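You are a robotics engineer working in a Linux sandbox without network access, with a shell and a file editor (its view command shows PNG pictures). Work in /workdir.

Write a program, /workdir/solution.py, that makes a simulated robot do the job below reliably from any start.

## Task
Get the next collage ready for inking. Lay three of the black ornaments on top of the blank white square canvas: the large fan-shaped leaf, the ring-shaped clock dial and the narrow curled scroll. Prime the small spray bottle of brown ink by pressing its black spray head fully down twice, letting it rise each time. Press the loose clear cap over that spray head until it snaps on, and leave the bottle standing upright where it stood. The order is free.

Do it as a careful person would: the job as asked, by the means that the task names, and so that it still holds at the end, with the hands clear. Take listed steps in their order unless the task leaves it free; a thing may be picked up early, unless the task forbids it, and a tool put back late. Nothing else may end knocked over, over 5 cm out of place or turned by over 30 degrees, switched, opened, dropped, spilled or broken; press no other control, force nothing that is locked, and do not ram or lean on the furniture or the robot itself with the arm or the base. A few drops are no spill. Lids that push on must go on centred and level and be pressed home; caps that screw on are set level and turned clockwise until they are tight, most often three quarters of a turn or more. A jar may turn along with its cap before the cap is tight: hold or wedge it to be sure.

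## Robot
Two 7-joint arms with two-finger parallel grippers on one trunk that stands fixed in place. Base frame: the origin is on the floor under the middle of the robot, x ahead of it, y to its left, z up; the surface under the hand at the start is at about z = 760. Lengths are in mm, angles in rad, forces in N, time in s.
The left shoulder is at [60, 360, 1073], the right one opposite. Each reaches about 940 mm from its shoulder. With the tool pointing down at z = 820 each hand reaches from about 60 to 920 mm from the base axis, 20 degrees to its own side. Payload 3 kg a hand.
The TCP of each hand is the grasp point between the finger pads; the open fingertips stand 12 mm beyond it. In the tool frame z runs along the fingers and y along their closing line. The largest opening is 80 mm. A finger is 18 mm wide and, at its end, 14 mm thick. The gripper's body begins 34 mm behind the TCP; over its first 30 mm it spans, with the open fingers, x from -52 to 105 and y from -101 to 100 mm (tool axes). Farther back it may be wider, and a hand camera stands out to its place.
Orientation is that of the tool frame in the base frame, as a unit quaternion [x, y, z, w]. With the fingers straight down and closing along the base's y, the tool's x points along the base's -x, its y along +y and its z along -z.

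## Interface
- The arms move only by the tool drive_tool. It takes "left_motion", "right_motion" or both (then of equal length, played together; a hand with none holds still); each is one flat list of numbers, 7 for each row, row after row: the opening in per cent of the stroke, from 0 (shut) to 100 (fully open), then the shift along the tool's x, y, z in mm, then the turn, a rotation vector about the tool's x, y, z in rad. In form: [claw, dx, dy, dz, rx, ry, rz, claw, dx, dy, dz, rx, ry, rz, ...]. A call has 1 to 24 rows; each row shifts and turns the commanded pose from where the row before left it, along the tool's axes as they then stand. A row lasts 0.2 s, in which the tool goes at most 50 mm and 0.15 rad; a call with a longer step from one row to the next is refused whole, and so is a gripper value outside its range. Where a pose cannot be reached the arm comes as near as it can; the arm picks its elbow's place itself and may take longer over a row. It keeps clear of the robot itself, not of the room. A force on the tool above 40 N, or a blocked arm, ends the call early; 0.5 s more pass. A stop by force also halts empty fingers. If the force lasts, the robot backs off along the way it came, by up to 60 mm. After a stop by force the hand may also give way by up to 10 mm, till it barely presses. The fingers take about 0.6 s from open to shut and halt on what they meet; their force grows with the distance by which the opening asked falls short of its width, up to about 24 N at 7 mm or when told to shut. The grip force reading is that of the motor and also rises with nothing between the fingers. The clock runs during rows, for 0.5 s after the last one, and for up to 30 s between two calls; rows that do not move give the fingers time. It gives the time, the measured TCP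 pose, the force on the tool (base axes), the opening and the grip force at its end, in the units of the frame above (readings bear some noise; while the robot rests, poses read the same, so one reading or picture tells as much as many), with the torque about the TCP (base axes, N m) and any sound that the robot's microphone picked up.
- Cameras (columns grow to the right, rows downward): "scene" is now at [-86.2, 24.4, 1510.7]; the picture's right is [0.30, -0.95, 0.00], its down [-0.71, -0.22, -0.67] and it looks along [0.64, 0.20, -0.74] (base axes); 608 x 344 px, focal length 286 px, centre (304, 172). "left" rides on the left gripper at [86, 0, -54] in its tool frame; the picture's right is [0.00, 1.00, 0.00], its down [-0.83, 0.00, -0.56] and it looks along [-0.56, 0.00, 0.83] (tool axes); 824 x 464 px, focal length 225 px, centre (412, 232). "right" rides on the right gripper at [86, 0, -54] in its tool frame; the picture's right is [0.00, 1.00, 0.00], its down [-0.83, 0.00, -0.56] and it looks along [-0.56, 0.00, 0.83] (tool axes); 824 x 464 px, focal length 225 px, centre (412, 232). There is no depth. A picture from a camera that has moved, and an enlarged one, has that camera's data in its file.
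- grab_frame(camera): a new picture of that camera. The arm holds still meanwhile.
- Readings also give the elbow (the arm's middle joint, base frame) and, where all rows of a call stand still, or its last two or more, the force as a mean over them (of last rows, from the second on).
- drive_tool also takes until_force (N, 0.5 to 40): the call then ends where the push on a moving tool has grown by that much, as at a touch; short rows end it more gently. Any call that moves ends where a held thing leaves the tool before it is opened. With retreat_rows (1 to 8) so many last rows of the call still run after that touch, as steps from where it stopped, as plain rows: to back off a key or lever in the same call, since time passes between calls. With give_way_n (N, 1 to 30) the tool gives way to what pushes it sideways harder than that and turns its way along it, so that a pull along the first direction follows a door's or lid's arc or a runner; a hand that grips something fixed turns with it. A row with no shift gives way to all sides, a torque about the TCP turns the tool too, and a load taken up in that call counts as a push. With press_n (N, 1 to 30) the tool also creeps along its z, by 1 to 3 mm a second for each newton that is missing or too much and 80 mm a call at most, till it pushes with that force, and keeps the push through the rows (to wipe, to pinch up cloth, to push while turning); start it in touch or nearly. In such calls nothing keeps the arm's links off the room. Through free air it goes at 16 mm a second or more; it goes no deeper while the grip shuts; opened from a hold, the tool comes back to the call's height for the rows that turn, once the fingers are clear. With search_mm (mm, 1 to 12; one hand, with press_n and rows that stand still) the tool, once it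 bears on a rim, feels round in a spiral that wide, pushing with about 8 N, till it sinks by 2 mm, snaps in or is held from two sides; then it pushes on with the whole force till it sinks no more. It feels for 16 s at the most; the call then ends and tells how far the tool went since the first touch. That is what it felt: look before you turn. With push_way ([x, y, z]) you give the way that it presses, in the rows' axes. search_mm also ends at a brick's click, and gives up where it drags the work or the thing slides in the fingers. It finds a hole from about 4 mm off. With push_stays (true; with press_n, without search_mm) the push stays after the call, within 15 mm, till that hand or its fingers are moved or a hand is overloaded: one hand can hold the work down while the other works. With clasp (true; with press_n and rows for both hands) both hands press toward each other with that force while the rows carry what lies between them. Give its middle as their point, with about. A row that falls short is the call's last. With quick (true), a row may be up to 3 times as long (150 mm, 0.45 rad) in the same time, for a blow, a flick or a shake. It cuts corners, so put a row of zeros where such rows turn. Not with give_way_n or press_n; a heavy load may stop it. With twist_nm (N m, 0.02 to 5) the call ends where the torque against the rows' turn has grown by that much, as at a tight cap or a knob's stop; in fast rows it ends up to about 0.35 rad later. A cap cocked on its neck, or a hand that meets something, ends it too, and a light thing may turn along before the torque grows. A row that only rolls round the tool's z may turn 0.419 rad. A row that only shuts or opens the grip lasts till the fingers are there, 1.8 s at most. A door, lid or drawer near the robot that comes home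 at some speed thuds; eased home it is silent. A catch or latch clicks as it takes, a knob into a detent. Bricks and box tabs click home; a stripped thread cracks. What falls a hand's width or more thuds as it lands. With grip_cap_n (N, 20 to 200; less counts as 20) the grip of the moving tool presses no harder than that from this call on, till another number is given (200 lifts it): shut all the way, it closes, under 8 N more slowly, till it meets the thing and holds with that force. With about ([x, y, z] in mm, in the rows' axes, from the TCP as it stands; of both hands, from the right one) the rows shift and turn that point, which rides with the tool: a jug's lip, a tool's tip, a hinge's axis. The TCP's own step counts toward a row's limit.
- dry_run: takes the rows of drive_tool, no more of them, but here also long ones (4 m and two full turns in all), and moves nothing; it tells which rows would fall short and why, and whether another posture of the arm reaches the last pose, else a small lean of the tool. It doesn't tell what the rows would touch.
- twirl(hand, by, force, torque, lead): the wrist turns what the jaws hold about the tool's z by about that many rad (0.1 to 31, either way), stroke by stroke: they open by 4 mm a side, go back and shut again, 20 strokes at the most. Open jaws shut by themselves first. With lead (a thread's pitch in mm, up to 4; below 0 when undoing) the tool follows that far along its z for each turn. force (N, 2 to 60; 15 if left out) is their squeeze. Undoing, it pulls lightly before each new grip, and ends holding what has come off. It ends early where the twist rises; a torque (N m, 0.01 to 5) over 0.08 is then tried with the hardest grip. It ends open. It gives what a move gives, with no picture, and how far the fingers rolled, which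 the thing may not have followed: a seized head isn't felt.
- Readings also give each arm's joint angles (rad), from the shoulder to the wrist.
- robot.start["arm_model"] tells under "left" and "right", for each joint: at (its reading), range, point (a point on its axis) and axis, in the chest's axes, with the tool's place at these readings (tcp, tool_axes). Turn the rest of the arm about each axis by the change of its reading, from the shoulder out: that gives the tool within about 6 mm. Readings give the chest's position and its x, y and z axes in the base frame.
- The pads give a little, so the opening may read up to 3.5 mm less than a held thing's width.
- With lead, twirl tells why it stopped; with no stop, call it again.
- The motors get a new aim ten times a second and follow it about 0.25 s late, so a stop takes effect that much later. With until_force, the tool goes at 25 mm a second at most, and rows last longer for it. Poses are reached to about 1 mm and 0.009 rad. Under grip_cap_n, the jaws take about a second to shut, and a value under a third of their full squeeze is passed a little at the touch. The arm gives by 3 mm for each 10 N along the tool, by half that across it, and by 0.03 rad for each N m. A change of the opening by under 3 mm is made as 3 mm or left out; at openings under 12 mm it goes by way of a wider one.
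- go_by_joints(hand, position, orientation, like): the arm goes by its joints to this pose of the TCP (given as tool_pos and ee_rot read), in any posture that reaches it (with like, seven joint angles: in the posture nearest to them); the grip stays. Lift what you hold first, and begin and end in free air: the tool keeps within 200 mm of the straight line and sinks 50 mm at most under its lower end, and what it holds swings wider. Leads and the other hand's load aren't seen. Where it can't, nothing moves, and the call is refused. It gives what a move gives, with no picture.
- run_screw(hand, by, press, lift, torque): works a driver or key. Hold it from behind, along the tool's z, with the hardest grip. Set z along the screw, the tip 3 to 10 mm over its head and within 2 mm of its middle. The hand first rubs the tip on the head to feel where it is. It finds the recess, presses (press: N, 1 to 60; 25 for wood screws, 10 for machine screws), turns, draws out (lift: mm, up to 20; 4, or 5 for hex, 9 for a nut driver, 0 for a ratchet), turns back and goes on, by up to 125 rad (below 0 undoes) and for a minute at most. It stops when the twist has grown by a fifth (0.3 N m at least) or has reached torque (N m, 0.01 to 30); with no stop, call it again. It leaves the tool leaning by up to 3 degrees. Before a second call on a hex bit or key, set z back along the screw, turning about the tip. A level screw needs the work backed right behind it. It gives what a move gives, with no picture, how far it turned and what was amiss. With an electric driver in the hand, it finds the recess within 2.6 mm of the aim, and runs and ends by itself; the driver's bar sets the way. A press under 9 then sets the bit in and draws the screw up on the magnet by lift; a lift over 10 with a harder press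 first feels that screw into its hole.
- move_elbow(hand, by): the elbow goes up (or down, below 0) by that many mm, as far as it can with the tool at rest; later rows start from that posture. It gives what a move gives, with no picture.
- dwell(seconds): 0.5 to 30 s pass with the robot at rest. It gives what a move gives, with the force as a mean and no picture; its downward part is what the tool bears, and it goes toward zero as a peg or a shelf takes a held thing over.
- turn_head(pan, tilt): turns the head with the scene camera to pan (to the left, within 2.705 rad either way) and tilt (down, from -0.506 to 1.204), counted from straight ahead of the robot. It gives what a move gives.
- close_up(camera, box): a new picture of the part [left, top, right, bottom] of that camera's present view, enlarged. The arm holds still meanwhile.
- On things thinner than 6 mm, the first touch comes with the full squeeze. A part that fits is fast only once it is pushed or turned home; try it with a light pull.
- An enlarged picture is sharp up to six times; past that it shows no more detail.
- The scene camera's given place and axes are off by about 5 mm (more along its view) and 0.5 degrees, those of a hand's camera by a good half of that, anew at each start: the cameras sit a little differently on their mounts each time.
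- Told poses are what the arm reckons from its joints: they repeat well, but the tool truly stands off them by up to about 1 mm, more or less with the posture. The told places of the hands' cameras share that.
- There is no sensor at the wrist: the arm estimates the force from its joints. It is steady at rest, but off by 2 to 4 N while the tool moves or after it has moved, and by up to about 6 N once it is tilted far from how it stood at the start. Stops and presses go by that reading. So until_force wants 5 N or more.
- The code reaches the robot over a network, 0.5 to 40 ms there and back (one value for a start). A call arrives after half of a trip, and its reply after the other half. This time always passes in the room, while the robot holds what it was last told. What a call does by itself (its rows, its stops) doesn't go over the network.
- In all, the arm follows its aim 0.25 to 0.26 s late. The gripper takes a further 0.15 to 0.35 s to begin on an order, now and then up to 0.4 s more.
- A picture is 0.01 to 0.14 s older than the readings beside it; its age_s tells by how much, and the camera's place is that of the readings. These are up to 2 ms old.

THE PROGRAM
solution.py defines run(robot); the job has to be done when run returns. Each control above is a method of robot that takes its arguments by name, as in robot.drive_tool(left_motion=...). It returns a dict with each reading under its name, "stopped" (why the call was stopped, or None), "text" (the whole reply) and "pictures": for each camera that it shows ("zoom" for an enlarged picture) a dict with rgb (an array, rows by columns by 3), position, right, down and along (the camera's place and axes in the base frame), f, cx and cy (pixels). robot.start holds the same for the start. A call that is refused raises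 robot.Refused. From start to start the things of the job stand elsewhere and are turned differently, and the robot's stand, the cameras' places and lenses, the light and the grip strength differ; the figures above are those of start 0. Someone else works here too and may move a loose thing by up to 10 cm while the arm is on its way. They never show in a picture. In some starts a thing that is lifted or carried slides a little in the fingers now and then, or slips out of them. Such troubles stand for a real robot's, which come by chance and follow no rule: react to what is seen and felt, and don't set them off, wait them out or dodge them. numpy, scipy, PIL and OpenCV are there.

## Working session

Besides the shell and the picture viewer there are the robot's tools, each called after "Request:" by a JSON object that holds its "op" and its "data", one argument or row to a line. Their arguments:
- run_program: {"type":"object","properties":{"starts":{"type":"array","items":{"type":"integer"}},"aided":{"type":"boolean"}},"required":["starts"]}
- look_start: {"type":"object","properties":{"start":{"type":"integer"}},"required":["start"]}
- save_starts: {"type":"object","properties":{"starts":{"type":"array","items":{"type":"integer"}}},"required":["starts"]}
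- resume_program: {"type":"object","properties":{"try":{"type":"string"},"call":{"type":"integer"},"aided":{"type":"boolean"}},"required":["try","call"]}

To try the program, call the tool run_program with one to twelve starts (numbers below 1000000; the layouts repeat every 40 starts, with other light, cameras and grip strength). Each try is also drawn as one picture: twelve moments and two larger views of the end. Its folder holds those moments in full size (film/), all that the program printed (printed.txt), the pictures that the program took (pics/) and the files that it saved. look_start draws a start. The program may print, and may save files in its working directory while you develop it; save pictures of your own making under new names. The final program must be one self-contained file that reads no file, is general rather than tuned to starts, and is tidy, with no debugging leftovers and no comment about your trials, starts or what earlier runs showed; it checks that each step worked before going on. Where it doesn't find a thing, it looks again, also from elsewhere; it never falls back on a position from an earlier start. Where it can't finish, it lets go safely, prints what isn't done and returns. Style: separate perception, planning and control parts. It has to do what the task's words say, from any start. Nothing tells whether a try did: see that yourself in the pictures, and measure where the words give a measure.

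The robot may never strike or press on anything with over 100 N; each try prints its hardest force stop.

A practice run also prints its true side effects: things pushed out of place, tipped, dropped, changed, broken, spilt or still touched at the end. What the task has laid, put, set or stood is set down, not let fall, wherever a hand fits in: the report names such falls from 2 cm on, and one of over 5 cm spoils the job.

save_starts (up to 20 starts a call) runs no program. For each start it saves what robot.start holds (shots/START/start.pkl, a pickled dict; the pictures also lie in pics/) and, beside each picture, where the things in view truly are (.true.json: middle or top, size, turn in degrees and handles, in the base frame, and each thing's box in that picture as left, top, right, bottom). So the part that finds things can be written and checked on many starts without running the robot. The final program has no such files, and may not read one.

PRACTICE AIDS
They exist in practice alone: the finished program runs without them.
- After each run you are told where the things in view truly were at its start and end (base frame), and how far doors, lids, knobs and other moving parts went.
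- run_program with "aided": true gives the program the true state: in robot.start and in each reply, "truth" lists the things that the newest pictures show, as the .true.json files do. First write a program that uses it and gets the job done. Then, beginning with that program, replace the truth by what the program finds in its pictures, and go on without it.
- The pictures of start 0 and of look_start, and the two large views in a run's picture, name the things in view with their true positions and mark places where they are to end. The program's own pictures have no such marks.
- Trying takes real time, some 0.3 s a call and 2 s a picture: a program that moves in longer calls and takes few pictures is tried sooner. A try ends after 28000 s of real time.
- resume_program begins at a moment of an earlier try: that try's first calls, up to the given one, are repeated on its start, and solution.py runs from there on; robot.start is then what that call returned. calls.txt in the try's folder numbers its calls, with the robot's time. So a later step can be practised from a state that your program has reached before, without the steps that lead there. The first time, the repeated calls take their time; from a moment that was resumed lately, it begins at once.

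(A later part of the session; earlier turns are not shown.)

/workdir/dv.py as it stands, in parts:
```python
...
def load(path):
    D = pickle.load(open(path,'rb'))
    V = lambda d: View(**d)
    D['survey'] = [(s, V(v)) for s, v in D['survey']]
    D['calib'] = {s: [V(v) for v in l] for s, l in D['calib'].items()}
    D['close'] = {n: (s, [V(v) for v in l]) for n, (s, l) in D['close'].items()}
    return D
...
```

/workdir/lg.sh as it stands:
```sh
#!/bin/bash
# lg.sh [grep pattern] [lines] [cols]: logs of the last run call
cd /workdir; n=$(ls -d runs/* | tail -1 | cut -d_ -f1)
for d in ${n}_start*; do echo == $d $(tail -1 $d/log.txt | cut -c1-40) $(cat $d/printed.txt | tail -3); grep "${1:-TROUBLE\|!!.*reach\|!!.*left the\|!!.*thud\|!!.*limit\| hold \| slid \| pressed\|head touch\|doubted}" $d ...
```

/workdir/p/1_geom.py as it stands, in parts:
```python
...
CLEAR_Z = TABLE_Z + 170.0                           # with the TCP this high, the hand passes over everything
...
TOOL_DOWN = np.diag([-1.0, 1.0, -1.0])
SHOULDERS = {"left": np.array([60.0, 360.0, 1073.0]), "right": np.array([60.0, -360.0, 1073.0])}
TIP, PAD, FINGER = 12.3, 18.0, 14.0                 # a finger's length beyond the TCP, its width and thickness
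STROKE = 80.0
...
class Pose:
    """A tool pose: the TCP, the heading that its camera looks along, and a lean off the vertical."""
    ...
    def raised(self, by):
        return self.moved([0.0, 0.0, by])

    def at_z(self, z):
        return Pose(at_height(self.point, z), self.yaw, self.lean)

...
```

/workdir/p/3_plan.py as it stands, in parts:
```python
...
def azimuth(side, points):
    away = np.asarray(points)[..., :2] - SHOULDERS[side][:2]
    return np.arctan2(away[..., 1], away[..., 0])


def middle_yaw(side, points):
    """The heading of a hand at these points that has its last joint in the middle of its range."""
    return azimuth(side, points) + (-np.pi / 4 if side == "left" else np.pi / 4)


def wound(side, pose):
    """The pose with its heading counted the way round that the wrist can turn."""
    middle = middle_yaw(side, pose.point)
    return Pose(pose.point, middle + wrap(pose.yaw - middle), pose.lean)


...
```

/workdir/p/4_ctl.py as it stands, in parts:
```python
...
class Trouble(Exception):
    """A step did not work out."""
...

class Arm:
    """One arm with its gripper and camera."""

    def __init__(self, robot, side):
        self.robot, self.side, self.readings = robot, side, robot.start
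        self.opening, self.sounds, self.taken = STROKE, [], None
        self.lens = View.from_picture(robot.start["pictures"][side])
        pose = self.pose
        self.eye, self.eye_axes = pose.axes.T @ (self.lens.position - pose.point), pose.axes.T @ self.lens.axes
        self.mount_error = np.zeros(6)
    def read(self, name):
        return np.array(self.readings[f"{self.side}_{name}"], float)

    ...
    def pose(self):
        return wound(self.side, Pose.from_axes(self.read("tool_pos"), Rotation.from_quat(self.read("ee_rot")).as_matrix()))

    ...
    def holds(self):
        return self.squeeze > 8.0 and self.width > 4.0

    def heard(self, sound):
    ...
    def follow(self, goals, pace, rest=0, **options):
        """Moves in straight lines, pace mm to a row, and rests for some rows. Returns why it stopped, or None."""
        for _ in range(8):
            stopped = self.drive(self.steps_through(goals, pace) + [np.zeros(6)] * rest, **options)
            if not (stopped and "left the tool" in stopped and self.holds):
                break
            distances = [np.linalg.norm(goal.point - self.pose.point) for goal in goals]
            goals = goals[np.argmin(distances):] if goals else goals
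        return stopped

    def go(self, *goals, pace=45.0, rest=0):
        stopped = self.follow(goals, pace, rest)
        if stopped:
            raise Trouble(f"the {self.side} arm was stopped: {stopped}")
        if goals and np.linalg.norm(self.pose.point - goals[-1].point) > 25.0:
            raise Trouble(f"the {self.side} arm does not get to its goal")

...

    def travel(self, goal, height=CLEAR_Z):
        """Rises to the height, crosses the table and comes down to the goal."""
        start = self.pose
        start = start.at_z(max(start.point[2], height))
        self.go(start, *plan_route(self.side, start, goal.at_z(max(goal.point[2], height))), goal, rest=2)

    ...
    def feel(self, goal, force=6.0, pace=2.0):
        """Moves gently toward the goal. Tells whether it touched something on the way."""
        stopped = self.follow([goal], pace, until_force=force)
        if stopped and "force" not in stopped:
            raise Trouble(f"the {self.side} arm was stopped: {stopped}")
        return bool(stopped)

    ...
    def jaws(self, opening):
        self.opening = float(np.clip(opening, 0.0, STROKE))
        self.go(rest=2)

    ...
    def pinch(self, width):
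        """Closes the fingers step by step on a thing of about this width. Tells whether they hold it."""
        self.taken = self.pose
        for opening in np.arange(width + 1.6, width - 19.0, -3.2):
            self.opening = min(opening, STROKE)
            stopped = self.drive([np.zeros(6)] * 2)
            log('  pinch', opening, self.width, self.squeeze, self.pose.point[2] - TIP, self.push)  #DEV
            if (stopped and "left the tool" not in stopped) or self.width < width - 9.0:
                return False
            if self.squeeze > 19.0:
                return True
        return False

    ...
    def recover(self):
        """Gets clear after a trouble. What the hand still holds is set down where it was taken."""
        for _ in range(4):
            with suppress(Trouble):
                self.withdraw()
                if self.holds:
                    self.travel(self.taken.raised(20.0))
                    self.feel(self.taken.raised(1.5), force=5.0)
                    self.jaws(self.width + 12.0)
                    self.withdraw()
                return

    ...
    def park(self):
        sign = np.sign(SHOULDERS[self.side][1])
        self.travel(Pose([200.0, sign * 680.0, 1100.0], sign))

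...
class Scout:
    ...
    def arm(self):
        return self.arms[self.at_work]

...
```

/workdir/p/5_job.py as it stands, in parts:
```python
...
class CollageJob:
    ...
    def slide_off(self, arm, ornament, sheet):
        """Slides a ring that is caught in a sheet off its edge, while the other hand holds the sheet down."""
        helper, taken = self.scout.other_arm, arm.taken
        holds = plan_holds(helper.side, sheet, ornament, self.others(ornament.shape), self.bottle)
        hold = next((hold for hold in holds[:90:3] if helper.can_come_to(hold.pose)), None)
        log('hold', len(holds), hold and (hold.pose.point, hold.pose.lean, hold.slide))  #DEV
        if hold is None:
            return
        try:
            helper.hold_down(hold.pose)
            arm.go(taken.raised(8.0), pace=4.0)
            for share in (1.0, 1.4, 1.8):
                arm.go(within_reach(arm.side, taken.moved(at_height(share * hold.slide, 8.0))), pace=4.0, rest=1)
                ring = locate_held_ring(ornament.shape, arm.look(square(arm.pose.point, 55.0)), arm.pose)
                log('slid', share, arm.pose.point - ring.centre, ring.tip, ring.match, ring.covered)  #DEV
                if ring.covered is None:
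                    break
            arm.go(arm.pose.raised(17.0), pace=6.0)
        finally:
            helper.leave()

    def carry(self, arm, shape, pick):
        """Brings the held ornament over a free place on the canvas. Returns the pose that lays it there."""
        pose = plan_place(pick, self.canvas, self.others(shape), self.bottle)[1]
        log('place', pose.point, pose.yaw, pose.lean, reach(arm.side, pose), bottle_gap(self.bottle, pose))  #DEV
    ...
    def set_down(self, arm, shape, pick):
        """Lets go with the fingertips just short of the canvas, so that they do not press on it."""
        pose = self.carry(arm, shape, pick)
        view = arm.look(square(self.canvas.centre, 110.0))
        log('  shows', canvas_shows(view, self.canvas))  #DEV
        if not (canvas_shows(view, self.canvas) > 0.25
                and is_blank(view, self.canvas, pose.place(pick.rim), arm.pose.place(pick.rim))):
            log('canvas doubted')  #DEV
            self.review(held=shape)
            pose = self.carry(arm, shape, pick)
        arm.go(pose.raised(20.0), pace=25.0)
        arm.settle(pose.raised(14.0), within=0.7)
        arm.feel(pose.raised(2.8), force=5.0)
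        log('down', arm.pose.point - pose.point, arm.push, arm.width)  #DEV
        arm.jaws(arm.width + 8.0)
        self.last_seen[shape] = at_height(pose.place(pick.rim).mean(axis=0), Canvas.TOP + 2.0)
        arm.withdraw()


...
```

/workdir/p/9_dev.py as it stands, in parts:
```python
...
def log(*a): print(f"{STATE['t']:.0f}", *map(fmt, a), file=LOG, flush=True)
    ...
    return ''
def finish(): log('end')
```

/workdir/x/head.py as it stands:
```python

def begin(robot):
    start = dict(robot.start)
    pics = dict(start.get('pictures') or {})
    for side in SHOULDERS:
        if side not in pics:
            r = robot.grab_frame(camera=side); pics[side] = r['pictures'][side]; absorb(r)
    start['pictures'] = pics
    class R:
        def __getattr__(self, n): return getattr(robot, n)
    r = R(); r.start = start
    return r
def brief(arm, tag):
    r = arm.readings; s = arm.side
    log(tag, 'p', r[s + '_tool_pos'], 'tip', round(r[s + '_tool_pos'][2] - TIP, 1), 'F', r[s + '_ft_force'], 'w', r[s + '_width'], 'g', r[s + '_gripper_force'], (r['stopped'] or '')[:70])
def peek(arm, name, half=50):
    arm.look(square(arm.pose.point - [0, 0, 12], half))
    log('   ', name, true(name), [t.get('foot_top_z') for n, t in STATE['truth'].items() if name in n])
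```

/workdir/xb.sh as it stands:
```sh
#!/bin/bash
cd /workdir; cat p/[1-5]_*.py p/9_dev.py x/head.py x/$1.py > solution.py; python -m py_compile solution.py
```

Request:
{"op": "run_program", "data": {
  "starts": [11,53,51,45,46,47,48,49],
  "aided": true
}}

```text
start 11: the program ran to its end; ended at 784 s after 443 calls; force stops 0; side effects: scrap paper was pushed out of place; picture: runs/038_start11/film.png
truly, at the start (base frame, mm): acanthus leaf ornament middle [682.0, 22.0, 764.0], turned -90.0 degrees; blank canvas middle [295.0, 219.0, 768.0], turned -96.0 degrees; clock dial ornament middle [780.0, 51.0, 775.0], turned -67.0 degrees; scroll ornament middle [700.0, -58.0, 763.0], turned -90.0 degrees; brown ink mister spray head middle [420.0, -170.0, 859.0], slid to -0.0 (shut 0.0, open 5.0); brown ink mister pump collar middle [420.0, -170.0, 806.0], turned -90.0 degrees; paper violet middle [558.0, 242.0, 789.0], turned -90.0 degrees; paper violet middle [616.0, 228.0, 789.0], turned -90.0 degrees; paper violet middle [593.0, 271.0, 789.0], turned -90.0 degrees; paper violet middle [556.0, 298.0, 789.0], turned -90.0 degrees; trinket dish middle [593.0, 271.0, 782.0], turned -90.0 degrees; pressed sisal pad middle [593.0, 271.0, 774.0], turned -90.0 degrees; paper violet middle [639.0, 276.0, 789.0], turned -90.0 degrees; paper violet middle [604.0, 316.0, 789.0], turned -90.0 degrees; teal ink mister spray head middle [580.0, -480.0, 859.0], slid to -0.0 (shut 0.0, open 5.0); teal ink mister clear overcap middle [580.0, -480.0, 856.0], turned -90.0 degrees
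truly, at the end (base frame, mm): acanthus leaf ornament middle [327.0, 177.0, 779.0], turned -60.0 degrees; blank canvas middle [295.0, 219.0, 768.0], turned -96.0 degrees; clock dial ornament middle [802.0, 62.0, 788.0], turned -73.0 degrees; scroll ornament middle [718.0, -4.0, 763.0], turned -141.0 degrees; brown ink mister pump collar middle [417.0, -171.0, 806.0], turned -91.0 degrees
truly, parts that move: brown ink mister spray head slides from 0 (shut) to 5 (open) mm: -0 at the start, -0 to 5 on the way, -0 at the end; teal ink mister spray head slides from 0 (shut) to 5 (open) mm: -0 at the start, -0 to -0 on the way, -0 at the end; water mister spray head slides from 0 (shut) to 5 (open) mm: -0 at the start, -0 to -0 on the way, -0 at the end; heat tool switch slides from 0 (shut) to 8 (open) mm: 0 at the start, 0 to 0 on the way, 0 at the end
Not done: laying the dial (the dial was not found)
Not done: laying the scroll (the left arm does not get to its goal)

start 53: the program ran to its end; ended at 411 s after 274 calls; force stops 0; side effects: none; picture: runs/038_start53/film.png
truly, at the start (base frame, mm): acanthus leaf ornament middle [682.0, 122.0, 764.0], turned -90.0 degrees; blank canvas middle [315.0, 333.0, 768.0], turned -130.0 degrees; clock dial ornament middle [592.0, 175.0, 763.0], turned -8.0 degrees; scroll ornament middle [700.0, 42.0, 763.0], turned -90.0 degrees; brown ink mister pump collar middle [420.0, -70.0, 806.0], turned -90.0 degrees; teal ink mister spray head middle [580.0, -380.0, 859.0], slid to -0.0 (shut 0.0, open 5.0); teal ink mister clear overcap middle [580.0, -380.0, 856.0], turned -90.0 degrees; paper violet middle [616.0, 328.0, 789.0], turned -90.0 degrees; teal ink mister pump collar middle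 [580.0, -380.0, 806.0], turned -90.0 degrees; paper violet middle [558.0, 342.0, 789.0], turned -90.0 degrees; paper violet middle [593.0, 371.0, 789.0], turned -90.0 degrees; paper violet middle [639.0, 376.0, 789.0], turned -90.0 degrees; trinket dish middle [593.0, 371.0, 782.0], turned -90.0 degrees; pressed sisal pad middle [593.0, 371.0, 774.0], turned -90.0 degrees; paper violet middle [556.0, 398.0, 789.0], turned -90.0 degrees; paper violet middle [604.0, 416.0, 789.0], turned -90.0 degrees
truly, at the end (base frame, mm): acanthus leaf ornament middle [316.0, 281.0, 779.0], turned 170.0 degrees; blank canvas middle [315.0, 333.0, 768.0], turned -130.0 degrees; clock dial ornament middle [365.0, 337.0, 778.0], turned -4.0 degrees; scroll ornament middle [328.0, 389.0, 779.0], turned -109.0 degrees; brown ink mister pump collar middle [420.0, -72.0, 806.0], turned -90.0 degrees
truly, parts that move: teal ink mister spray head slides from 0 (shut) to 5 (open) mm: -0 at the start, -0 to -0 on the way, -0 at the end; water mister spray head slides from 0 (shut) to 5 (open) mm: -0 at the start, -0 to -0 on the way, -0 at the end; brown ink mister spray head slides from 0 (shut) to 5 (open) mm: -0 at the start, -0 to 5 on the way, -0 at the end

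start 51: the program ran to its end; ended at 463 s after 296 calls; force stops 0; side effects: none; picture: runs/038_start51/film.png
truly, at the start (base frame, mm): acanthus leaf ornament middle [681.0, 22.0, 764.0], turned -90.0 degrees; blank canvas middle [295.0, 219.0, 768.0], turned -96.0 degrees; clock dial ornament middle [779.0, 52.0, 770.0], turned -73.0 degrees; scroll ornament middle [700.0, -58.0, 763.0], turned -90.0 degrees; brown ink mister spray head middle [420.0, -170.0, 859.0], slid to -0.0 (shut 0.0, open 5.0); brown ink mister pump collar middle [420.0, -170.0, 806.0], turned -90.0 degrees; paper violet middle [615.0, 228.0, 789.0], turned -90.0 degrees; paper violet middle [558.0, 242.0, 789.0], turned -90.0 degrees; paper violet middle [593.0, 272.0, 789.0], turned -90.0 degrees; paper violet middle [639.0, 276.0, 789.0], turned -90.0 degrees; trinket dish middle [593.0, 272.0, 782.0], turned -90.0 degrees; stout mushroom cut-out middle [709.0, 169.0, 761.0], turned -90.0 degrees; pressed sisal pad middle [593.0, 272.0, 774.0], turned -90.0 degrees; paper violet middle [556.0, 298.0, 789.0], turned -90.0 degrees; tall mushroom cut-out middle [734.0, 174.0, 761.0], turned -90.0 degrees; teal ink mister spray head middle [580.0, -480.0, 859.0], slid to -0.0 (shut 0.0, open 5.0)
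truly, at the end (base frame, mm): acanthus leaf ornament middle [337.0, 246.0, 779.0], turned -160.0 degrees; blank canvas middle [295.0, 219.0, 768.0], turned -96.0 degrees; clock dial ornament middle [326.0, 179.0, 778.0], turned -80.0 degrees; scroll ornament middle [256.0, 173.0, 779.0], turned -68.0 degrees; brown ink mister pump collar middle [419.0, -172.0, 806.0], turned -89.0 degrees
truly, parts that move: brown ink mister spray head slides from 0 (shut) to 5 (open) mm: -0 at the start, -0 to 5 on the way, -0 at the end; teal ink mister spray head slides from 0 (shut) to 5 (open) mm: -0 at the start, -0 to -0 on the way, -0 at the end; water mister spray head slides from 0 (shut) to 5 (open) mm: -0 at the start, -0 to -0 on the way, -0 at the end

start 45: the program ran to its end; ended at 473 s after 319 calls; force stops 0; side effects: none; picture: runs/038_start45/film.png
truly, at the start (base frame, mm): acanthus leaf ornament middle [682.0, 122.0, 764.0], turned -90.0 degrees; blank canvas middle [290.0, 16.0, 768.0], turned -112.0 degrees; clock dial ornament middle [549.0, 58.0, 763.0], turned -10.0 degrees; scroll ornament middle [700.0, 42.0, 763.0], turned -90.0 degrees; brown ink mister spray head middle [420.0, -70.0, 859.0], slid to -0.0 (shut 0.0, open 5.0); brown ink mister pump collar middle [420.0, -70.0, 806.0], turned -90.0 degrees; teal ink mister spray head middle [580.0, -380.0, 859.0], slid to -0.0 (shut 0.0, open 5.0); teal ink mister clear overcap middle [580.0, -380.0, 856.0], turned -90.0 degrees; teal ink mister pump collar middle [580.0, -380.0, 806.0], turned -90.0 degrees; teal ink mister middle [580.0, -380.0, 797.0], turned -90.0 degrees; paper violet middle [615.0, 328.0, 789.0], turned -90.0 degrees; paper violet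 middle [558.0, 342.0, 789.0], turned -90.0 degrees; paint-stained paper sheet middle [684.0, 80.0, 762.0], its own corners [[532.0, 180.0, 761.0], [540.0, -30.0, 761.0], [828.0, -14.0, 778.0], [829.0, 191.0, 765.0]], 100% lying open; stout mushroom cut-out middle [709.0, 269.0, 761.0], turned -90.0 degrees; paper violet middle [593.0, 372.0, 789.0], turned -90.0 degrees; felt wax dauber middle [550.0, -480.0, 793.0], turned -90.0 degrees
truly, at the end (base frame, mm): acanthus leaf ornament middle [268.0, 64.0, 779.0], turned 10.0 degrees; blank canvas middle [290.0, 16.0, 768.0], turned -112.0 degrees; clock dial ornament middle [336.0, 35.0, 778.0], turned -5.0 degrees; scroll ornament middle [310.0, -47.0, 779.0], turned -58.0 degrees; brown ink mister pump collar middle [419.0, -72.0, 806.0], turned -90.0 degrees
truly, parts that move: brown ink mister spray head slides from 0 (shut) to 5 (open) mm: -0 at the start, -0 to 5 on the way, -0 at the end; teal ink mister spray head slides from 0 (shut) to 5 (open) mm: -0 at the start, -0 to -0 on the way, -0 at the end; water mister spray head slides from 0 (shut) to 5 (open) mm: -0 at the start, -0 to -0 on the way, -0 at the end

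start 46: the program ran to its end; ended at 414 s after 282 calls; force stops 0; side effects: none; picture: runs/038_start46/film.png
truly, at the start (base frame, mm): acanthus leaf ornament middle [682.0, 72.0, 764.0], turned -90.0 degrees; blank canvas middle [364.0, 192.0, 768.0], turned -119.0 degrees; clock dial ornament middle [547.0, -20.0, 763.0], turned -176.0 degrees; scroll ornament middle [700.0, -8.0, 763.0], turned -90.0 degrees; brown ink mister spray head middle [420.0, -120.0, 859.0], slid to -0.0 (shut 0.0, open 5.0); brown ink mister pump collar middle [420.0, -120.0, 806.0], turned -90.0 degrees; paper violet middle [558.0, 292.0, 789.0], turned -90.0 degrees; paper violet middle [616.0, 278.0, 789.0], turned -90.0 degrees; paper violet middle [593.0, 321.0, 789.0], turned -90.0 degrees; paper violet middle [556.0, 348.0, 789.0], turned -90.0 degrees; trinket dish middle [593.0, 321.0, 782.0], turned -90.0 degrees; pressed sisal pad middle [593.0, 321.0, 774.0], turned -90.0 degrees; paper violet middle [639.0, 326.0, 789.0], turned -90.0 degrees; paper violet middle [604.0, 366.0, 789.0], turned -90.0 degrees; cloud cut-out middle [688.0, 282.0, 760.0], turned -90.0 degrees; teal ink mister spray head middle [580.0, -430.0, 859.0], slid to -0.0 (shut 0.0, open 5.0)
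truly, at the end (base frame, mm): acanthus leaf ornament middle [312.0, 179.0, 779.0], turned -170.0 degrees; blank canvas middle [364.0, 192.0, 768.0], turned -119.0 degrees; clock dial ornament middle [412.0, 207.0, 778.0], turned -176.0 degrees; scroll ornament middle [362.0, 253.0, 779.0], turned -98.0 degrees; brown ink mister pump collar middle [419.0, -120.0, 806.0], turned -90.0 degrees
truly, parts that move: brown ink mister spray head slides from 0 (shut) to 5 (open) mm: -0 at the start, -0 to 5 on the way, -0 at the end; teal ink mister spray head slides from 0 (shut) to 5 (open) mm: -0 at the start, -0 to -0 on the way, -0 at the end; water mister spray head slides from 0 (shut) to 5 (open) mm: -0 at the start, -0 to -0 on the way, -0 at the end

start 47: the program ran to its end; ended at 410 s after 284 calls; force stops 0; side effects: none; picture: runs/038_start47/film.png
truly, at the start (base frame, mm): acanthus leaf ornament middle [682.0, 172.0, 764.0], turned -90.0 degrees; blank canvas middle [395.0, 421.0, 768.0], turned 100.0 degrees; clock dial ornament middle [593.0, 250.0, 763.0], turned 62.0 degrees; scroll ornament middle [700.0, 92.0, 763.0], turned -90.0 degrees; brown ink mister pump collar middle [420.0, -20.0, 806.0], turned -90.0 degrees; teal ink mister spray head middle [580.0, -330.0, 859.0], slid to -0.0 (shut 0.0, open 5.0); teal ink mister clear overcap middle [580.0, -330.0, 856.0], turned -90.0 degrees; keyhole ornament middle [650.0, -100.0, 763.0], turned -90.0 degrees; filigree diamond ornament middle [650.0, -160.0, 762.0], turned -90.0 degrees; teal ink mister pump collar middle [580.0, -330.0, 806.0], turned -90.0 degrees; paper violet middle [556.0, 448.0, 789.0], turned -90.0 degrees; paper violet middle [558.0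, 392.0, 789.0], turned -90.0 degrees; paper violet middle [593.0, 422.0, 789.0], turned -90.0 degrees; teal ink mister middle [580.0, -330.0, 797.0], turned -90.0 degrees; paper violet middle [604.0, 466.0, 789.0], turned -90.0 degrees; brown ink mister middle [420.0, -20.0, 797.0], turned -90.0 degrees
truly, at the end (base frame, mm): acanthus leaf ornament middle [424.0, 463.0, 779.0], turned -49.0 degrees; blank canvas middle [395.0, 421.0, 768.0], turned 100.0 degrees; clock dial ornament middle [437.0, 391.0, 778.0], turned 57.0 degrees; scroll ornament middle [350.0, 457.0, 779.0], turned -88.0 degrees; brown ink mister pump collar middle [418.0, -21.0, 806.0], turned -91.0 degrees
truly, parts that move: teal ink mister spray head slides from 0 (shut) to 5 (open) mm: -0 at the start, -0 to -0 on the way, -0 at the end; water mister spray head slides from 0 (shut) to 5 (open) mm: -0 at the start, -0 to -0 on the way, -0 at the end; brown ink mister spray head slides from 0 (shut) to 5 (open) mm: -0 at the start, -0 to 5 on the way, -0 at the end

start 48: the program ran to its end; ended at 392 s after 266 calls; force stops 0; side effects: none; picture: runs/038_start48/film.png
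truly, at the start (base frame, mm): acanthus leaf ornament middle [682.0, 122.0, 764.0], turned -90.0 degrees; blank canvas middle [345.0, 179.0, 768.0], turned -130.0 degrees; clock dial ornament middle [649.0, 33.0, 763.0], turned 61.0 degrees; scroll ornament middle [700.0, 42.0, 763.0], turned -90.0 degrees; brown ink mister spray head middle [420.0, -70.0, 859.0], slid to -0.0 (shut 0.0, open 5.0); brown ink mister pump collar middle [420.0, -70.0, 806.0], turned -90.0 degrees; paper violet middle [615.0, 328.0, 789.0], turned -90.0 degrees; teal ink mister spray head middle [580.0, -380.0, 859.0], slid to -0.0 (shut 0.0, open 5.0); teal ink mister clear overcap middle [580.0, -380.0, 856.0], turned -90.0 degrees; brown ink mister clear overcap middle [390.0, -170.0, 775.0], turned -90.0 degrees; paper violet middle [558.0, 342.0, 789.0], turned -90.0 degrees; brown ink mister middle [420.0, -70.0, 797.0], turned -90.0 degrees; paper violet middle [593.0, 372.0, 789.0], turned -90.0 degrees; teal ink mister pump collar middle [580.0, -380.0, 806.0], turned -90.0 degrees; paper violet middle [639.0, 376.0, 789.0], turned -90.0 degrees; trinket dish middle [593.0, 372.0, 782.0], turned -90.0 degrees
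truly, at the end (base frame, mm): acanthus leaf ornament middle [341.0, 232.0, 779.0], turned -10.0 degrees; blank canvas middle [345.0, 179.0, 768.0], turned -130.0 degrees; clock dial ornament middle [396.0, 183.0, 778.0], turned 62.0 degrees; scroll ornament middle [345.0, 115.0, 779.0], turned -88.0 degrees; brown ink mister pump collar middle [420.0, -70.0, 806.0], turned -91.0 degrees
truly, parts that move: brown ink mister spray head slides from 0 (shut) to 5 (open) mm: -0 at the start, -0 to 5 on the way, -0 at the end; teal ink mister spray head slides from 0 (shut) to 5 (open) mm: -0 at the start, -0 to -0 on the way, -0 at the end; water mister spray head slides from 0 (shut) to 5 (open) mm: -0 at the start, -0 to -0 on the way, -0 at the end

start 49: the program ran to its end; ended at 474 s after 296 calls; force stops 0; side effects: none; picture: runs/038_start49/film.png
truly, at the start (base frame, mm): acanthus leaf ornament middle [782.0, 22.0, 764.0], turned -90.0 degrees; blank canvas middle [415.0, 255.0, 768.0], turned -1.0 degrees; clock dial ornament middle [685.0, 96.0, 762.0], turned -65.0 degrees; scroll ornament middle [800.0, -58.0, 763.0], turned -90.0 degrees; brown ink mister spray head middle [520.0, -170.0, 859.0], slid to -0.0 (shut 0.0, open 5.0); brown ink mister pump collar middle [520.0, -170.0, 806.0], turned -90.0 degrees; paper violet middle [658.0, 242.0, 789.0], turned -90.0 degrees; paper violet middle [656.0, 298.0, 789.0], turned -90.0 degrees; paper violet middle [693.0, 272.0, 789.0], turned -90.0 degrees; paper violet middle [715.0, 228.0, 789.0], turned -90.0 degrees; trinket dish middle [693.0, 272.0, 782.0], turned -90.0 degrees; pressed sisal pad middle [693.0, 272.0, 774.0], turned -90.0 degrees; paper violet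 middle [704.0, 316.0, 789.0], turned -90.0 degrees; paper violet middle [739.0, 276.0, 789.0], turned -90.0 degrees; teal ink mister spray head middle [680.0, -480.0, 859.0], slid to -0.0 (shut 0.0, open 5.0); teal ink mister clear overcap middle [680.0, -480.0, 856.0], turned -90.0 degrees
truly, at the end (base frame, mm): acanthus leaf ornament middle [451.0, 293.0, 779.0], turned -61.0 degrees; blank canvas middle [415.0, 255.0, 768.0], turned -1.0 degrees; clock dial ornament middle [448.0, 224.0, 778.0], turned -64.0 degrees; scroll ornament middle [390.0, 209.0, 779.0], turned -24.0 degrees; brown ink mister pump collar middle [519.0, -171.0, 806.0], turned -90.0 degrees
truly, parts that move: brown ink mister spray head slides from 0 (shut) to 5 (open) mm: -0 at the start, -0 to 5 on the way, -0 at the end; teal ink mister spray head slides from 0 (shut) to 5 (open) mm: -0 at the start, -0 to -0 on the way, -0 at the end
```

```bash
cd /workdir; grep -v "covered\|lies" runs/038_start11/log.txt | awk '$1>225' | grep -v "search\|canvas (" | cut -c1-190 | awk '!/glance dial/' | head -70; ./lg.sh "TROUBLE\|!!.*reach\|!!.*thud\|!!.*limit\| hold \| slid \| pressed\|head touch\|doubted" 12 110 | grep -v "^[0-9]* pressed .*True" | tail -32
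```

```text
246 ornament dial ((779.19 50.34 774.89) (-3.51 21.32) 0.66) (true (780 51 775) -67 23)
246 pick dial left (779.19 50.34 785.69) 0.09 0.00 57.58 19.36
256 again (-0.62 0.30 0.42) 0.56 0.66
262 touch (0.33 -0.74) 762.80 0.30
263   pinch 59.18 58.00 0.60 762.90 -0.10
264   pinch 55.98 56.10 36.90 763.10 0.30
264 hold 681 ((607.48 -115.26 775.41) (0.12 -0.27) (33.64 32.28))
265    !! right (201.10 -679 1101.80) stopped in row 1 (left hand): the held thing left the tool; the commanded pose is now the measured one ()
269 TROUBLE lay the right arm was stopped: stopped in row 1 (left hand): the held thing left the tool; the commanded pose is now the measured one
283    [truth] acanthus leaf ornament (682 22 764) -> (712 89 764) 0
283    [truth] clock dial ornament (780 51 775) -> (796 59 786) 57
283    [truth] scroll ornament (700 -58 763) -> (718 -4 763) 0
334 ornament dial ((826.09 -333.69 774.78) (21.41 -6.17) 0.23) (true (796 59 786) -74 57)
429 ornament dial ((826.16 -333.50 773.85) (23.07 -5.06) 0.24) (true (796 59 786) -74 57)
562 TROUBLE lay the dial was not found
573 glance leaf ((718.63 -3.32 761.41) 0.32)
592 glance leaf ((713.76 93.33 763) 0.78)
596 ornament leaf ((713.83 93.39 762) (-0.96 0.87) 0.77) (true (712 89 764) -133 0)
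596 pick leaf left (714.62 93.07 771.79) 4.33 0.00 62.68 92.92
601 again (0.53 -0.04 0) 0.81 0.77
604 touch (0.45 -0.12) 762.40 -0.50
606   pinch 64.28 63.70 0.00 762.40 -0.80
607   pinch 61.08 62.80 17.80 762.40 -0.60
608   pinch 57.88 62.60 23.20 762.40 -0.80
610 lifted 62.60 21.90
610 place (323.56 180.75 789.30) 5.59 (0 0) 40.74 253.33
613    [truth] acanthus leaf ornament (712 89 764) -> (327 176 869) 0
613    [truth] clock dial ornament (796 59 786) -> (802 62 788) 64
613   shows 0.68
613   blank 2869.75 0.00
618 down (-0.06 0.05 2.10) 0.20 62.60
624    [truth] acanthus leaf ornament (327 176 869) -> (327 177 779) 0
628 glance leaf ((323.21 180.72 779) 0.88)
632 ornament leaf ((323.40 180.57 777.12) (-0.06 -0.30) 0.89) (true (327 177 779) -60 0)
644 glance scroll ((720.36 -3.11 761.75) 0.43)
648 ornament scroll ((719.81 -3.52 762.02) (0.35 2.96) 0.71) (true (718 -4 763) -141 0)
648 pick scroll left (717.88 -4.18 772.41) 5.04 0.00 24.39 48.48
667    !! left (723 32.10 931.10) None (left hand out of reach, approached as far as the arm can: row 8 (row 8: joint 1 at its end (1 is at the shoulder); short by 36.0 mm and 0.07 rad))
667 TROUBLE lay the left arm does not get to its goal
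668    !! left (723 32.50 931.80) None (left hand out of reach, approached as far as the arm can: row 1 (row 1: joint 1 at its end (1 is at the shoulder); short by 4.0 mm and 0.0 rad))
675 glance leaf ((323.81 181.01 777.12) 0.89)
679 ornament leaf ((324.01 180.86 777.11) (0.35 -0.36) 0.88) (true (327 177 779) -60 0)
684 glance scroll ((719.10 -4.10 762.02) 0.79)
687    !! left (653.70 -26.50 936.70) None (left hand out of reach, approached as far as the arm can: row 4 (row 4: joint 1 at its end (1 is at the shoulder); short by 15.0 mm and 0.0 rad))
687 TROUBLE lay the left arm does not get to its goal
690 glance scroll ((718.78 -4.20 762.02) 0.80)
694    !! left (652.50 -26.80 936.30) None (left hand out of reach, approached as far as the arm can: row 4 (row 4: joint 1 at its end (1 is at the shoulder); short by 16.0 mm and 0.0 rad))
694 TROUBLE lay the left arm does not get to its goal
697 glance scroll ((718.84 -4.15 762.02) 0.81)
701    !! left (652.10 -27.80 936.30) None (left hand out of reach, approached as far as the arm can: row 4 (row 4: joint 1 at its end (1 is at the shoulder); short by 15.0 mm and 0.0 rad))
701 TROUBLE lay the left arm does not get to its goal
704 glance scroll ((718.34 -4.24 762.02) 0.81)
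708    !! left (652.40 -26.90 935.50) None (left hand out of reach, approached as far as the arm can: row 4 (row 4: joint 1 at its end (1 is at the shoulder); short by 15.0 mm and 0.0 rad))
708 TROUBLE lay the left arm does not get to its goal
711 glance scroll ((718.92 -3.75 762.02) 0.79)
714    !! left (652.60 -26.50 935.90) None (left hand out of reach, approached as far as the arm can: row 4 (row 4: joint 1 at its end (1 is at the shoulder); short by 15.0 mm and 0.0 rad))
714 TROUBLE lay the left arm does not get to its goal
718 glance scroll ((718.62 -4.19 762.02) 0.80)
721    !! left (652.80 -28.50 936.10) None (left hand out of reach, approached as far as the arm can: row 4 (row 4: joint 1 at its end (1 is at the shoulder); short by 14.0 mm and 0.0 rad))
721 TROUBLE lay the left arm does not get to its goal
724 glance scroll ((718.82 -4.24 762.02) 0.81)
728    !! left (652.90 -26.30 935.90) None (left hand out of reach, approached as far as the arm can: row 4 (row 4: joint 1 at its end (1 is at the shoulder); short by 16.0 mm and 0.0 rad))
728 TROUBLE lay the left arm does not get to its goal
731 glance scroll ((719 -3.97 762.02) 0.80)
734    !! left (652.60 -28 936.30) None (left hand out of reach, approached as far as the arm can: row 4 (row 4: joint 1 at its end (1 is at the shoulder); short by 14.0 mm and 0.0 rad))
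734 TROUBLE lay the left arm does not get to its goal
738 glance scroll ((718.86 -4.10 762.02) 0.81)
741    !! left (651.50 -27.30 936.40) None (left hand out of reach, approached as far as the arm can: row 4 (row 4: joint 1 at its end (1 is at the shoulder); short by 15.0 mm and 0.0 rad))
741 TROUBLE lay the left arm does not get to its goal
744 glance scroll ((718.81 -4 762.02) 0.82)
== runs/038_start11 784 end Not done: laying the dial (the dial was not found) Not done: laying the scroll (the left arm does not get to its goal)
264 hold 681 ((607.48 -115.26 775.41) (0.12 -0.27) (33.64 32.28))
269 TROUBLE lay the right arm was stopped: stopped in row 1 (left hand): the held thing left the tool; the com
562 TROUBLE lay the dial was not found
667    !! left (723 32.10 931.10) None (left hand out of reach, approached as far as the arm can: row 8 (row 8
667 TROUBLE lay the left arm does not get to its goal
668    !! left (723 32.50 931.80) None (left hand out of reach, approached as far as the arm can: row 1 (row 1
687    !! left (653.70 -26.50 936.70) None (left hand out of reach, approached as far as the arm can: row 4 (r
687 TROUBLE lay the left arm does not get to its goal
694    !! left (652.50 -26.80 936.30) None (left hand out of reach, approached as far as the arm can: row 4 (r
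694 TROUBLE lay the left arm does not get to its goal
701    !! left (652.10 -27.80 936.30) None (left hand out of reach, approached as far as the arm can: row 4 (r
== runs/038_start45 473 end
253 TROUBLE lay the fingers do not close on the dial
287 TROUBLE lay the left arm was stopped: stopped in row 6 (left hand): the held thing left the tool; the comm
== runs/038_start46 414 end
== runs/038_start47 410 end
== runs/038_start48 392 end
== runs/038_start49 474 end
== runs/038_start51 463 end
268 hold 761 ((603.04 -114.43 775.41) (0.12 -0.27) (31.79 30.04))
286 slid 1.00 (7.58 0.06 -2.17) (-0.07 0.15) 0.18 None
== runs/038_start53 411 end
```

```bash
cd /workdir; grep -v "covered\|lies" runs/038_start45/log.txt | awk '$1>225 && $1<345' | grep -v "canvas (" | cut -c1-170; python - <<'E'
import pickle,glob
s=pickle.load(open(sorted(glob.glob('shots/*/start.pkl'))[0],'rb'))
for side in ('left','right'):
    m=s['arm_model'][side]
    print(side,{k:v for k,v in m.items() if k!='joints'} if isinstance(m,dict) else '')
    for j in (m['joints'] if 'joints' in m else m): print(j)
print([k for k in s])
E
grep -n " 6[4-6][0-9]\." runs/038_start11/calls.txt
```

```text
230 glance dial ((549.14 58.85 762.06) 0.78)
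235 ornament dial ((548.52 58.84 761.57) (0.19 -0.11) 0.77) (true (549 58 763) -10 0)
235 pick dial left (548.51 58.84 772.37) 4.97 0.00 57.58 224.18
241 again (-0.04 -0.88 -0.89) 0.74 0.77
245 touch (0.74 -0.66) 761.50 0.50
246   pinch 59.18 59.10 0.10 761.50 0.20
247   pinch 55.98 57.00 2.50 761.50 0.20
248   pinch 52.78 56.30 18.60 761.70 -0.30
249   pinch 49.58 56.30 18.70 761.70 -0.20
250   pinch 46.38 56.30 18.50 761.70 -0.20
251   pinch 43.18 56.30 18.40 761.70 -0.20
252   pinch 39.98 56.30 18.30 761.70 -0.20
253 TROUBLE lay the fingers do not close on the dial
262 glance dial ((548.82 58.45 762.56) 0.75)
266 ornament dial ((548.26 58.18 761.55) (-1.34 0.06) 0.75) (true (549 57 763) -10 0)
266 pick dial left (548.26 58.18 772.35) 4.63 0.00 57.58 224.05
271 again (0.13 -0.59 -1.06) 0.71 0.75
275 touch (0.01 -0.19) 761.40 0.80
276   pinch 59.18 59.10 0.00 761.50 0.20
277   pinch 55.98 57.40 2.40 761.50 0.00
278   pinch 52.78 56.70 19.70 761.50 -0.10
279 lifted 56.70 19.80
279 place (335.36 36.39 789.30) 4.71 (0 0) 122.65 38.05
282    [truth] clock dial ornament (549 57 763) -> (336 36 869) 1
282   shows 0.70
282   blank 2641.25 0.00
287    !! left (335.90 36.50 792) stopped in row 6 (left hand): the held thing left the tool; the commanded pose is now the measured one ()
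287 TROUBLE lay the left arm was stopped: stopped in row 6 (left hand): the held thing left the tool; the commanded pose is now the measured one
288    !! left (335.50 35.80 795.40) stopped in row 1 (left hand): the held thing left the tool; the commanded pose is now the measured one ()
292    [truth] clock dial ornament (336 36 869) -> (340 39 778) 0
295 glance dial ((339.16 38.95 778.33) 0.73)
300 ornament dial ((339.17 39.09 777.52) (0.04 0.60) 0.74) (true (340 39 778) -13 0)
302 glance dial ((339.11 39.12 778.15) 0.73)
306 ornament dial ((339.29 39.23 777.35) (-0.36 0.78) 0.73) (true (340 39 778) -13 0)
306 pick dial left (339.28 39.22 788.15) 5.32 0.00 57.58 127.21
312 again (-0.21 -0.23 0.26) 0.74 0.73
316 touch (0.13 0.01) 777.80 -0.50
317   pinch 59.18 58.80 0.20 777.80 -0.40
318   pinch 55.98 57.00 2.00 777.80 -0.50
320   pinch 52.78 56.30 19.50 777.80 -0.50
322 lifted 56.30 19.80
322 place (335.36 36.39 789.30) 5.41 (0 0) 122.65 67.35
324    [truth] clock dial ornament (340 39 778) -> (337 35 868) 1
324   shows 0.65
324   blank 2640.25 0.00
329 down (0.14 0.01 2.70) -1.20 56.30
334    [truth] clock dial ornament (337 35 868) -> (336 35 778) 0
337 glance dial ((335.33 35.94 778.37) 0.79)
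341 ornament dial ((335.35 35.91 778.28) (0.07 -0.19) 0.79) (true (336 35 778) -5 0)
left {'at': [0.13299, -0.10402, 0.10071, 2.20749, 0.01222, 1.03725, 0.22654], 'range': [[-2.86234, 2.86234], [-1.72788, 1.72788], [-2.86234, 2.86234], [0.10472, 3.03687], [-2.86234, 2.86234], [-0.57596, 3.12414], [-3.64774, 2.07694]], 'point': [[60.0, 360.0, 0.0], [60.0, 360.0, 0.0], [27.5, 364.4, 314.3], [107.3, 345.3, 322.8], [470.1, 260.5, 198.7], [470.1, 260.5, 198.7], [555.9, 240.7, 91.7]], 'axis': [[0.0, 0.0, -1.0], [0.1327, 0.9912, 0.0], [0.103, -0.0138, -0.9946], [0.231, 0.9729, 0.0104], [-0.8391, 0.1938, 0.5083], [0.225, 0.9744, -0.0001], [-0.0004, 0.0002, 1.0]], 'slides': [False, False, False, False, False, False, False], 'tcp': [555.9, 240.6, -8.3], 'tool_axes': [[-1.0, 0.0004, -0.0004], [0.0004, 1.0, -0.0002], [0.0004, -0.0002, -1.0]]}
at
range
point
axis
slides
tcp
tool_axes
right {'at': [0.09076, 0.14294, 0.0644, 2.01097, -0.011, 0.98786, 0.16074], 'range': [[-2.86234, 2.86234], [-1.72788, 1.72788], [-2.86234, 2.86234], [0.10472, 3.03687], [-2.86234, 2.86234], [-0.57596, 3.12414], [-3.64774, 2.07694]], 'point': [[60.0, -360.0, 0.0], [60.0, -360.0, 0.0], [104.8, -355.9, 312.8], [185.5, -343.2, 301.1], [547.0, -285.6, 158.7], [547.0, -285.6, 158.7], [633.9, -271.5, 51.7]], 'axis': [[0.0, 0.0, 1.0], [-0.0906, 0.9959, 0.0], [0.1418, 0.0129, 0.9898], [-0.1539, 0.988, 0.0092], [0.8243, 0.1335, -0.5502], [-0.1599, 0.9871, 0.0], [0.0003, 0.0, -1.0]], 'slides': [False, False, False, False, False, False, False], 'tcp': [633.9, -271.5, -48.3], 'tool_axes': [[-1.0, 0.0001, -0.0003], [0.0001, 1.0, 0.0], [0.0003, 0.0, -1.0]]}
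at
range
point
axis
slides
tcp
tool_axes
['stopped', 'text', 'time_s', 'left_tool_pos', 'left_ee_rot', 'left_ft_force', 'left_ft_torque', 'left_width', 'left_gripper_force', 'left_joint angles', 'left_elbow', 'right_tool_pos', 'right_ee_rot', 'right_ft_force', 'right_ft_torque', 'right_width', 'right_gripper_force', 'right_joint angles', 'right_elbow', 'chest position', 'chest axes', 'head pan, tilt', 'pictures', 'arm_model']
322:322 642.2 s drive_tool
323:323 644.3 s drive_tool
324:324 644.3 s close_up
325:325 646.2 s drive_tool
326:326 646.2 s close_up
327:327 648.4 s drive_tool
328:328 648.4 s close_up
329:329 654.5 s drive_tool
330:330 656.4 s drive_tool
331:331 657.7 s drive_tool
332:332 663.9 s drive_tool
333:333 667.1 s drive_tool
334:334 667.8 s drive_tool
335:335 668.5 s drive_tool
```

```bash
cd /workdir; cat > x/post.py <<'E'

def run(robot):
    robot = begin(robot); arm = Arm(robot, 'left'); arm.opening = 34.4
    log('q', arm.read('joint angles'), arm.read('elbow'), arm.pose.point, arm.pose.yaw)
    log('qr', robot.start['right_joint angles'])
    p = arm.pose.at_z(1000.0)
    arm.go(p); log('q', arm.read('joint angles'), arm.read('elbow'), arm.pose.point)
    r = robot.go_by_joints(hand='left', position=[float(v) for v in arm.read('tool_pos')], orientation=[float(v) for v in arm.read('ee_rot')], like=[0, 0, 0, 2.2, 0, 1.0, -0.8])
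    arm.readings = r; log(r['text'][:300]); log('q', r['time_s'], arm.read('joint angles'), arm.read('elbow'), arm.pose.point, arm.pose.yaw)
    arm.travel(Pose([717.9, -4.2, 857], 5.04)); log('q', arm.read('joint angles'), arm.read('elbow'), arm.pose.point, arm.pose.yaw)
E
./xb.sh post
```

```text
(no output)
```

Request:
{"op": "resume_program", "data": {
  "try": "038_start11",
  "call": 332,
  "aided": true
}}

```text
start 11: the program ran to its end; ended at 673 s after 5 calls; force stops 0; side effects: scrap paper was pushed out of place; picture: runs/039_start11/film.png
truly, at the start (base frame, mm): acanthus leaf ornament middle [682.0, 22.0, 764.0], turned -90.0 degrees; blank canvas middle [295.0, 219.0, 768.0], turned -96.0 degrees; clock dial ornament middle [780.0, 51.0, 775.0], turned -67.0 degrees; scroll ornament middle [700.0, -58.0, 763.0], turned -90.0 degrees; brown ink mister spray head middle [420.0, -170.0, 859.0], slid to -0.0 (shut 0.0, open 5.0); brown ink mister pump collar middle [420.0, -170.0, 806.0], turned -90.0 degrees; paper violet middle [558.0, 242.0, 789.0], turned -90.0 degrees; paper violet middle [616.0, 228.0, 789.0], turned -90.0 degrees; paper violet middle [593.0, 271.0, 789.0], turned -90.0 degrees; paper violet middle [556.0, 298.0, 789.0], turned -90.0 degrees; trinket dish middle [593.0, 271.0, 782.0], turned -90.0 degrees; pressed sisal pad middle [593.0, 271.0, 774.0], turned -90.0 degrees; paper violet middle [639.0, 276.0, 789.0], turned -90.0 degrees; paper violet middle [604.0, 316.0, 789.0], turned -90.0 degrees; teal ink mister spray head middle [580.0, -480.0, 859.0], slid to -0.0 (shut 0.0, open 5.0); teal ink mister clear overcap middle [580.0, -480.0, 856.0], turned -90.0 degrees
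truly, at the end (base frame, mm): acanthus leaf ornament middle [327.0, 177.0, 779.0], turned -60.0 degrees; blank canvas middle [295.0, 219.0, 768.0], turned -96.0 degrees; clock dial ornament middle [802.0, 62.0, 788.0], turned -73.0 degrees; scroll ornament middle [718.0, -4.0, 763.0], turned -141.0 degrees; brown ink mister pump collar middle [417.0, -171.0, 806.0], turned -91.0 degrees; water mister middle [721.0, -61.0, 775.0], turned 36.0 degrees; paint-stained paper sheet middle [748.0, 56.0, 768.0], its own corners [[642.0, 201.0, 761.0], [584.0, -1.0, 761.0], [861.0, -78.0, 783.0], [783.0, 66.0, 841.0]], 87% lying open; water mister pump collar middle [726.0, -68.0, 775.0], turned 36.0 degrees; water mister clear overcap middle [756.0, -108.0, 775.0], turned 36.0 degrees; silicone craft mat middle [725.0, -110.0, 760.0], turned -90.0 degrees; stout mushroom cut-out middle [709.0, 169.0, 761.0], turned -90.0 degrees; tall mushroom cut-out middle [734.0, 174.0, 761.0], turned -90.0 degrees; tiny paper flower middle [761.0, 175.0, 763.0], turned -89.0 degrees; small paper daisy middle [828.0, -160.0, 782.0], turned -90.0 degrees; scalloped mini frame middle [868.0, 116.0, 763.0], turned -96.0 degrees; label cut-out middle [795.0, 177.0, 762.0], turned -90.0 degrees
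truly, parts that move: brown ink mister spray head slides from 0 (shut) to 5 (open) mm: -0 at the start, -0 to 5 on the way, -0 at the end; teal ink mister spray head slides from 0 (shut) to 5 (open) mm: -0 at the start, -0 to -0 on the way, -0 at the end; water mister spray head slides from 0 (shut) to 5 (open) mm: -0 at the start, -0 to -0 on the way, -0 at the end; heat tool switch slides from 0 (shut) to 8 (open) mm: 0 at the start, 0 to 0 on the way, 0 at the end
```

```bash
cd /workdir; cat $(ls -d runs/* | tail -1)/log.txt | cut -c1-250
```

```text
0 q (2.25 -0.83 -1.93 1.74 -0.84 1.20 -0.10) (277.90 508 1265.90) (705 312 970.60) -0.66
0 qr (-1.90 -0.81 0.62 2.59 0.46 1.30 -0.57)
665 q (2.24 -0.80 -1.89 1.71 -0.80 1.25 -0.12) (272 504 1275.10) (705.20 311 1000.60)
665 time_s: 669.6
left_tool_pos: [705.7, 310.9, 1000.8]
left_ee_rot: [0.325, 0.946, -0.001, 0.001]
left_ft_force: [-0.3, -0.1, -0.1]
left_ft_torque: [0.04, -0.03, 0.18]
left_width: 34.5
left_gripper_force: 0.1
left_joint angles: [0.103, 0.363, -0.031, 1.763, 0.016, 1.016, -0.597]
left_elbow: [248.0, 343
665 q 669.60 (0.10 0.36 -0.03 1.76 0.02 1.02 -0.60) (248 343 1339.10) (705.70 310.90 1000.80) -0.66
673 q (0.40 0.90 0.14 1.26 -0.14 0.99 -0.67) (330 232.10 1204.90) (717.40 -3.10 855.60) -1.24
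```

```bash
cd /workdir; python - <<'E'
def sub(f,a,b):
    s=open(f).read(); assert s.count(a)==1,(f,a,s.count(a)); open(f,'w').write(s.replace(a,b))
def between(f,a,b,new):
    s=open(f).read(); i=s.index(a); j=s.index(b,i); open(f,'w').write(s[:i]+new+s[j:])
G,P,L,C,J=['p/'+n for n in ('1_geom.py','2_perc.py','3_plan.py','4_ctl.py','5_job.py')]
sub(L,'''def wound(side, pose):''','''def plain_posture(side, pose):
    """Joint angles near those that reach a pose with the elbow straight over the arm."""
    sign, bearing = SIGNS[side], azimuth(side, pose.point)
    return np.array([-sign * bearing, 0.0, 0.0, 2.0, 0.0, 1.0, sign * (pose.yaw - bearing)])


def wound(side, pose):''')
sub(L,'''(-np.pi / 4 if side == "left" else np.pi / 4)''','''SIGNS[side] * np.pi / 4''')
sub(L,'azimuth(side, points) + SIGNS','azimuth(side, points) - SIGNS')
sub(G,'''SHOULDERS = {"left": np.array([60.0, 360.0, 1073.0]), "right": np.array([60.0, -360.0, 1073.0])}
''','''SIGNS = {"left": 1.0, "right": -1.0}
SHOULDERS = {side: np.array([60.0, sign * 360.0, 1073.0]) for side, sign in SIGNS.items()}
''')
s=open(C).read().replace('np.sign(SHOULDERS[self.side][1])','SIGNS[self.side]'); open(C,'w').write(s)
sub(C,'''class Arm:
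''','''def grips_something(readings, side):
    return readings[f"{side}_gripper_force"] > 8.0 and readings[f"{side}_width"] > 4.0


def false_alarm(readings):
    """Whether a move was stopped for a thing that left a hand, although the hand still grips it."""
    reason = readings["stopped"] or ""
    return "left the tool" in reason and all(grips_something(readings, side) for side in SIGNS if f"{side} hand" in reason)


class Arm:
''')
sub(C,'''        return self.squeeze > 8.0 and self.width > 4.0
''','''        return grips_something(self.readings, self.side)
''')
sub(C,'''            if not (stopped and "left the tool" in stopped and self.holds):
''','''            if not false_alarm(self.readings):
''')
sub(C,'''            if self.squeeze > 19.0:
''','''            if self.holds and (self.squeeze > 19.0 or self.width - self.opening > 5.5):
''')
sub(C,'''    def travel(self, goal, height=CLEAR_Z):
        """Rises to the height, crosses the table and comes down to the goal."""
        start = self.pose
''','''    def straighten(self):
        """Brings an elbow that has wandered far aside back over the arm, before a joint comes to its end."""
        like = plain_posture(self.side, self.pose)
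        STATE['swivel'] = max(STATE.get('swivel', 0), abs(self.read("joint angles") - like)[[0, 2]].max())  #DEV
        if abs(self.read("joint angles") - like)[[0, 2]].max() > 1.3:
            log('straighten', self.side, self.pose.point, self.read("joint angles"))  #DEV
            self.follow([self.pose.at_z(max(self.pose.point[2], CLEAR_Z + 70.0))], 45.0)
            with suppress(self.robot.Refused):
                self.readings = self.robot.go_by_joints(hand=self.side, position=self.read("tool_pos").tolist(),
                                                        orientation=self.read("ee_rot").tolist(), like=like.tolist())
            log('   ->', self.pose.point, self.read("joint angles"))  #DEV

    def travel(self, goal, height=CLEAR_Z):
        """Rises to the height, crosses the table and comes down to the goal."""
        if not self.holds:
            self.straighten()
        start = self.pose
''')
sub(C,'''                if self.holds:
                    self.travel(self.taken.raised(20.0))
''','''                if self.holds:
                    self.straighten()
                    self.travel(self.taken.raised(20.0))
''')
sub(J,'''                if ring.covered is None:
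                    break
            arm.go(arm.pose.raised(17.0), pace=6.0)
        finally:
''','''                if ring.covered is None:
                    arm.go(arm.pose.raised(17.0), pace=6.0)
                    return
            raise Trouble(f"the {ornament.shape.name} stays caught in the paper")
        except Trouble:
            arm.jaws(arm.width + 12.0)
            raise
        finally:
''')
sub(J,'''        arm.feel(pose.raised(2.8), force=5.0)
''','''        arm.follow([pose.raised(2.8)], 2.0, until_force=5.0)
''')
sub(J,'''        arm.jaws(arm.width + 8.0)
''','''        arm.jaws(max(arm.width, pick.width - 2.0) + 8.0)
''')
sub('p/9_dev.py',"log('end')","log('end', STATE.get('swivel'))")
E
sed -n '/def follow/,/def can_come_to/p' p/4_ctl.py; grep -n "stopped" p/*.py | wc -l
```

```text
    def follow(self, goals, pace, rest=0, **options):
        """Moves in straight lines, pace mm to a row, and rests for some rows. Returns why it stopped, or None."""
        for _ in range(8):
            stopped = self.drive(self.steps_through(goals, pace) + [np.zeros(6)] * rest, **options)
            if not false_alarm(self.readings):
                break
            distances = [np.linalg.norm(goal.point - self.pose.point) for goal in goals]
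            goals = goals[np.argmin(distances):] if goals else goals
        return stopped

    def go(self, *goals, pace=45.0, rest=0):
        stopped = self.follow(goals, pace, rest)
        if stopped:
            raise Trouble(f"the {self.side} arm was stopped: {stopped}")
        if goals and np.linalg.norm(self.pose.point - goals[-1].point) > 25.0:
            raise Trouble(f"the {self.side} arm does not get to its goal")

    def can_come_to(self, pose):
18
```

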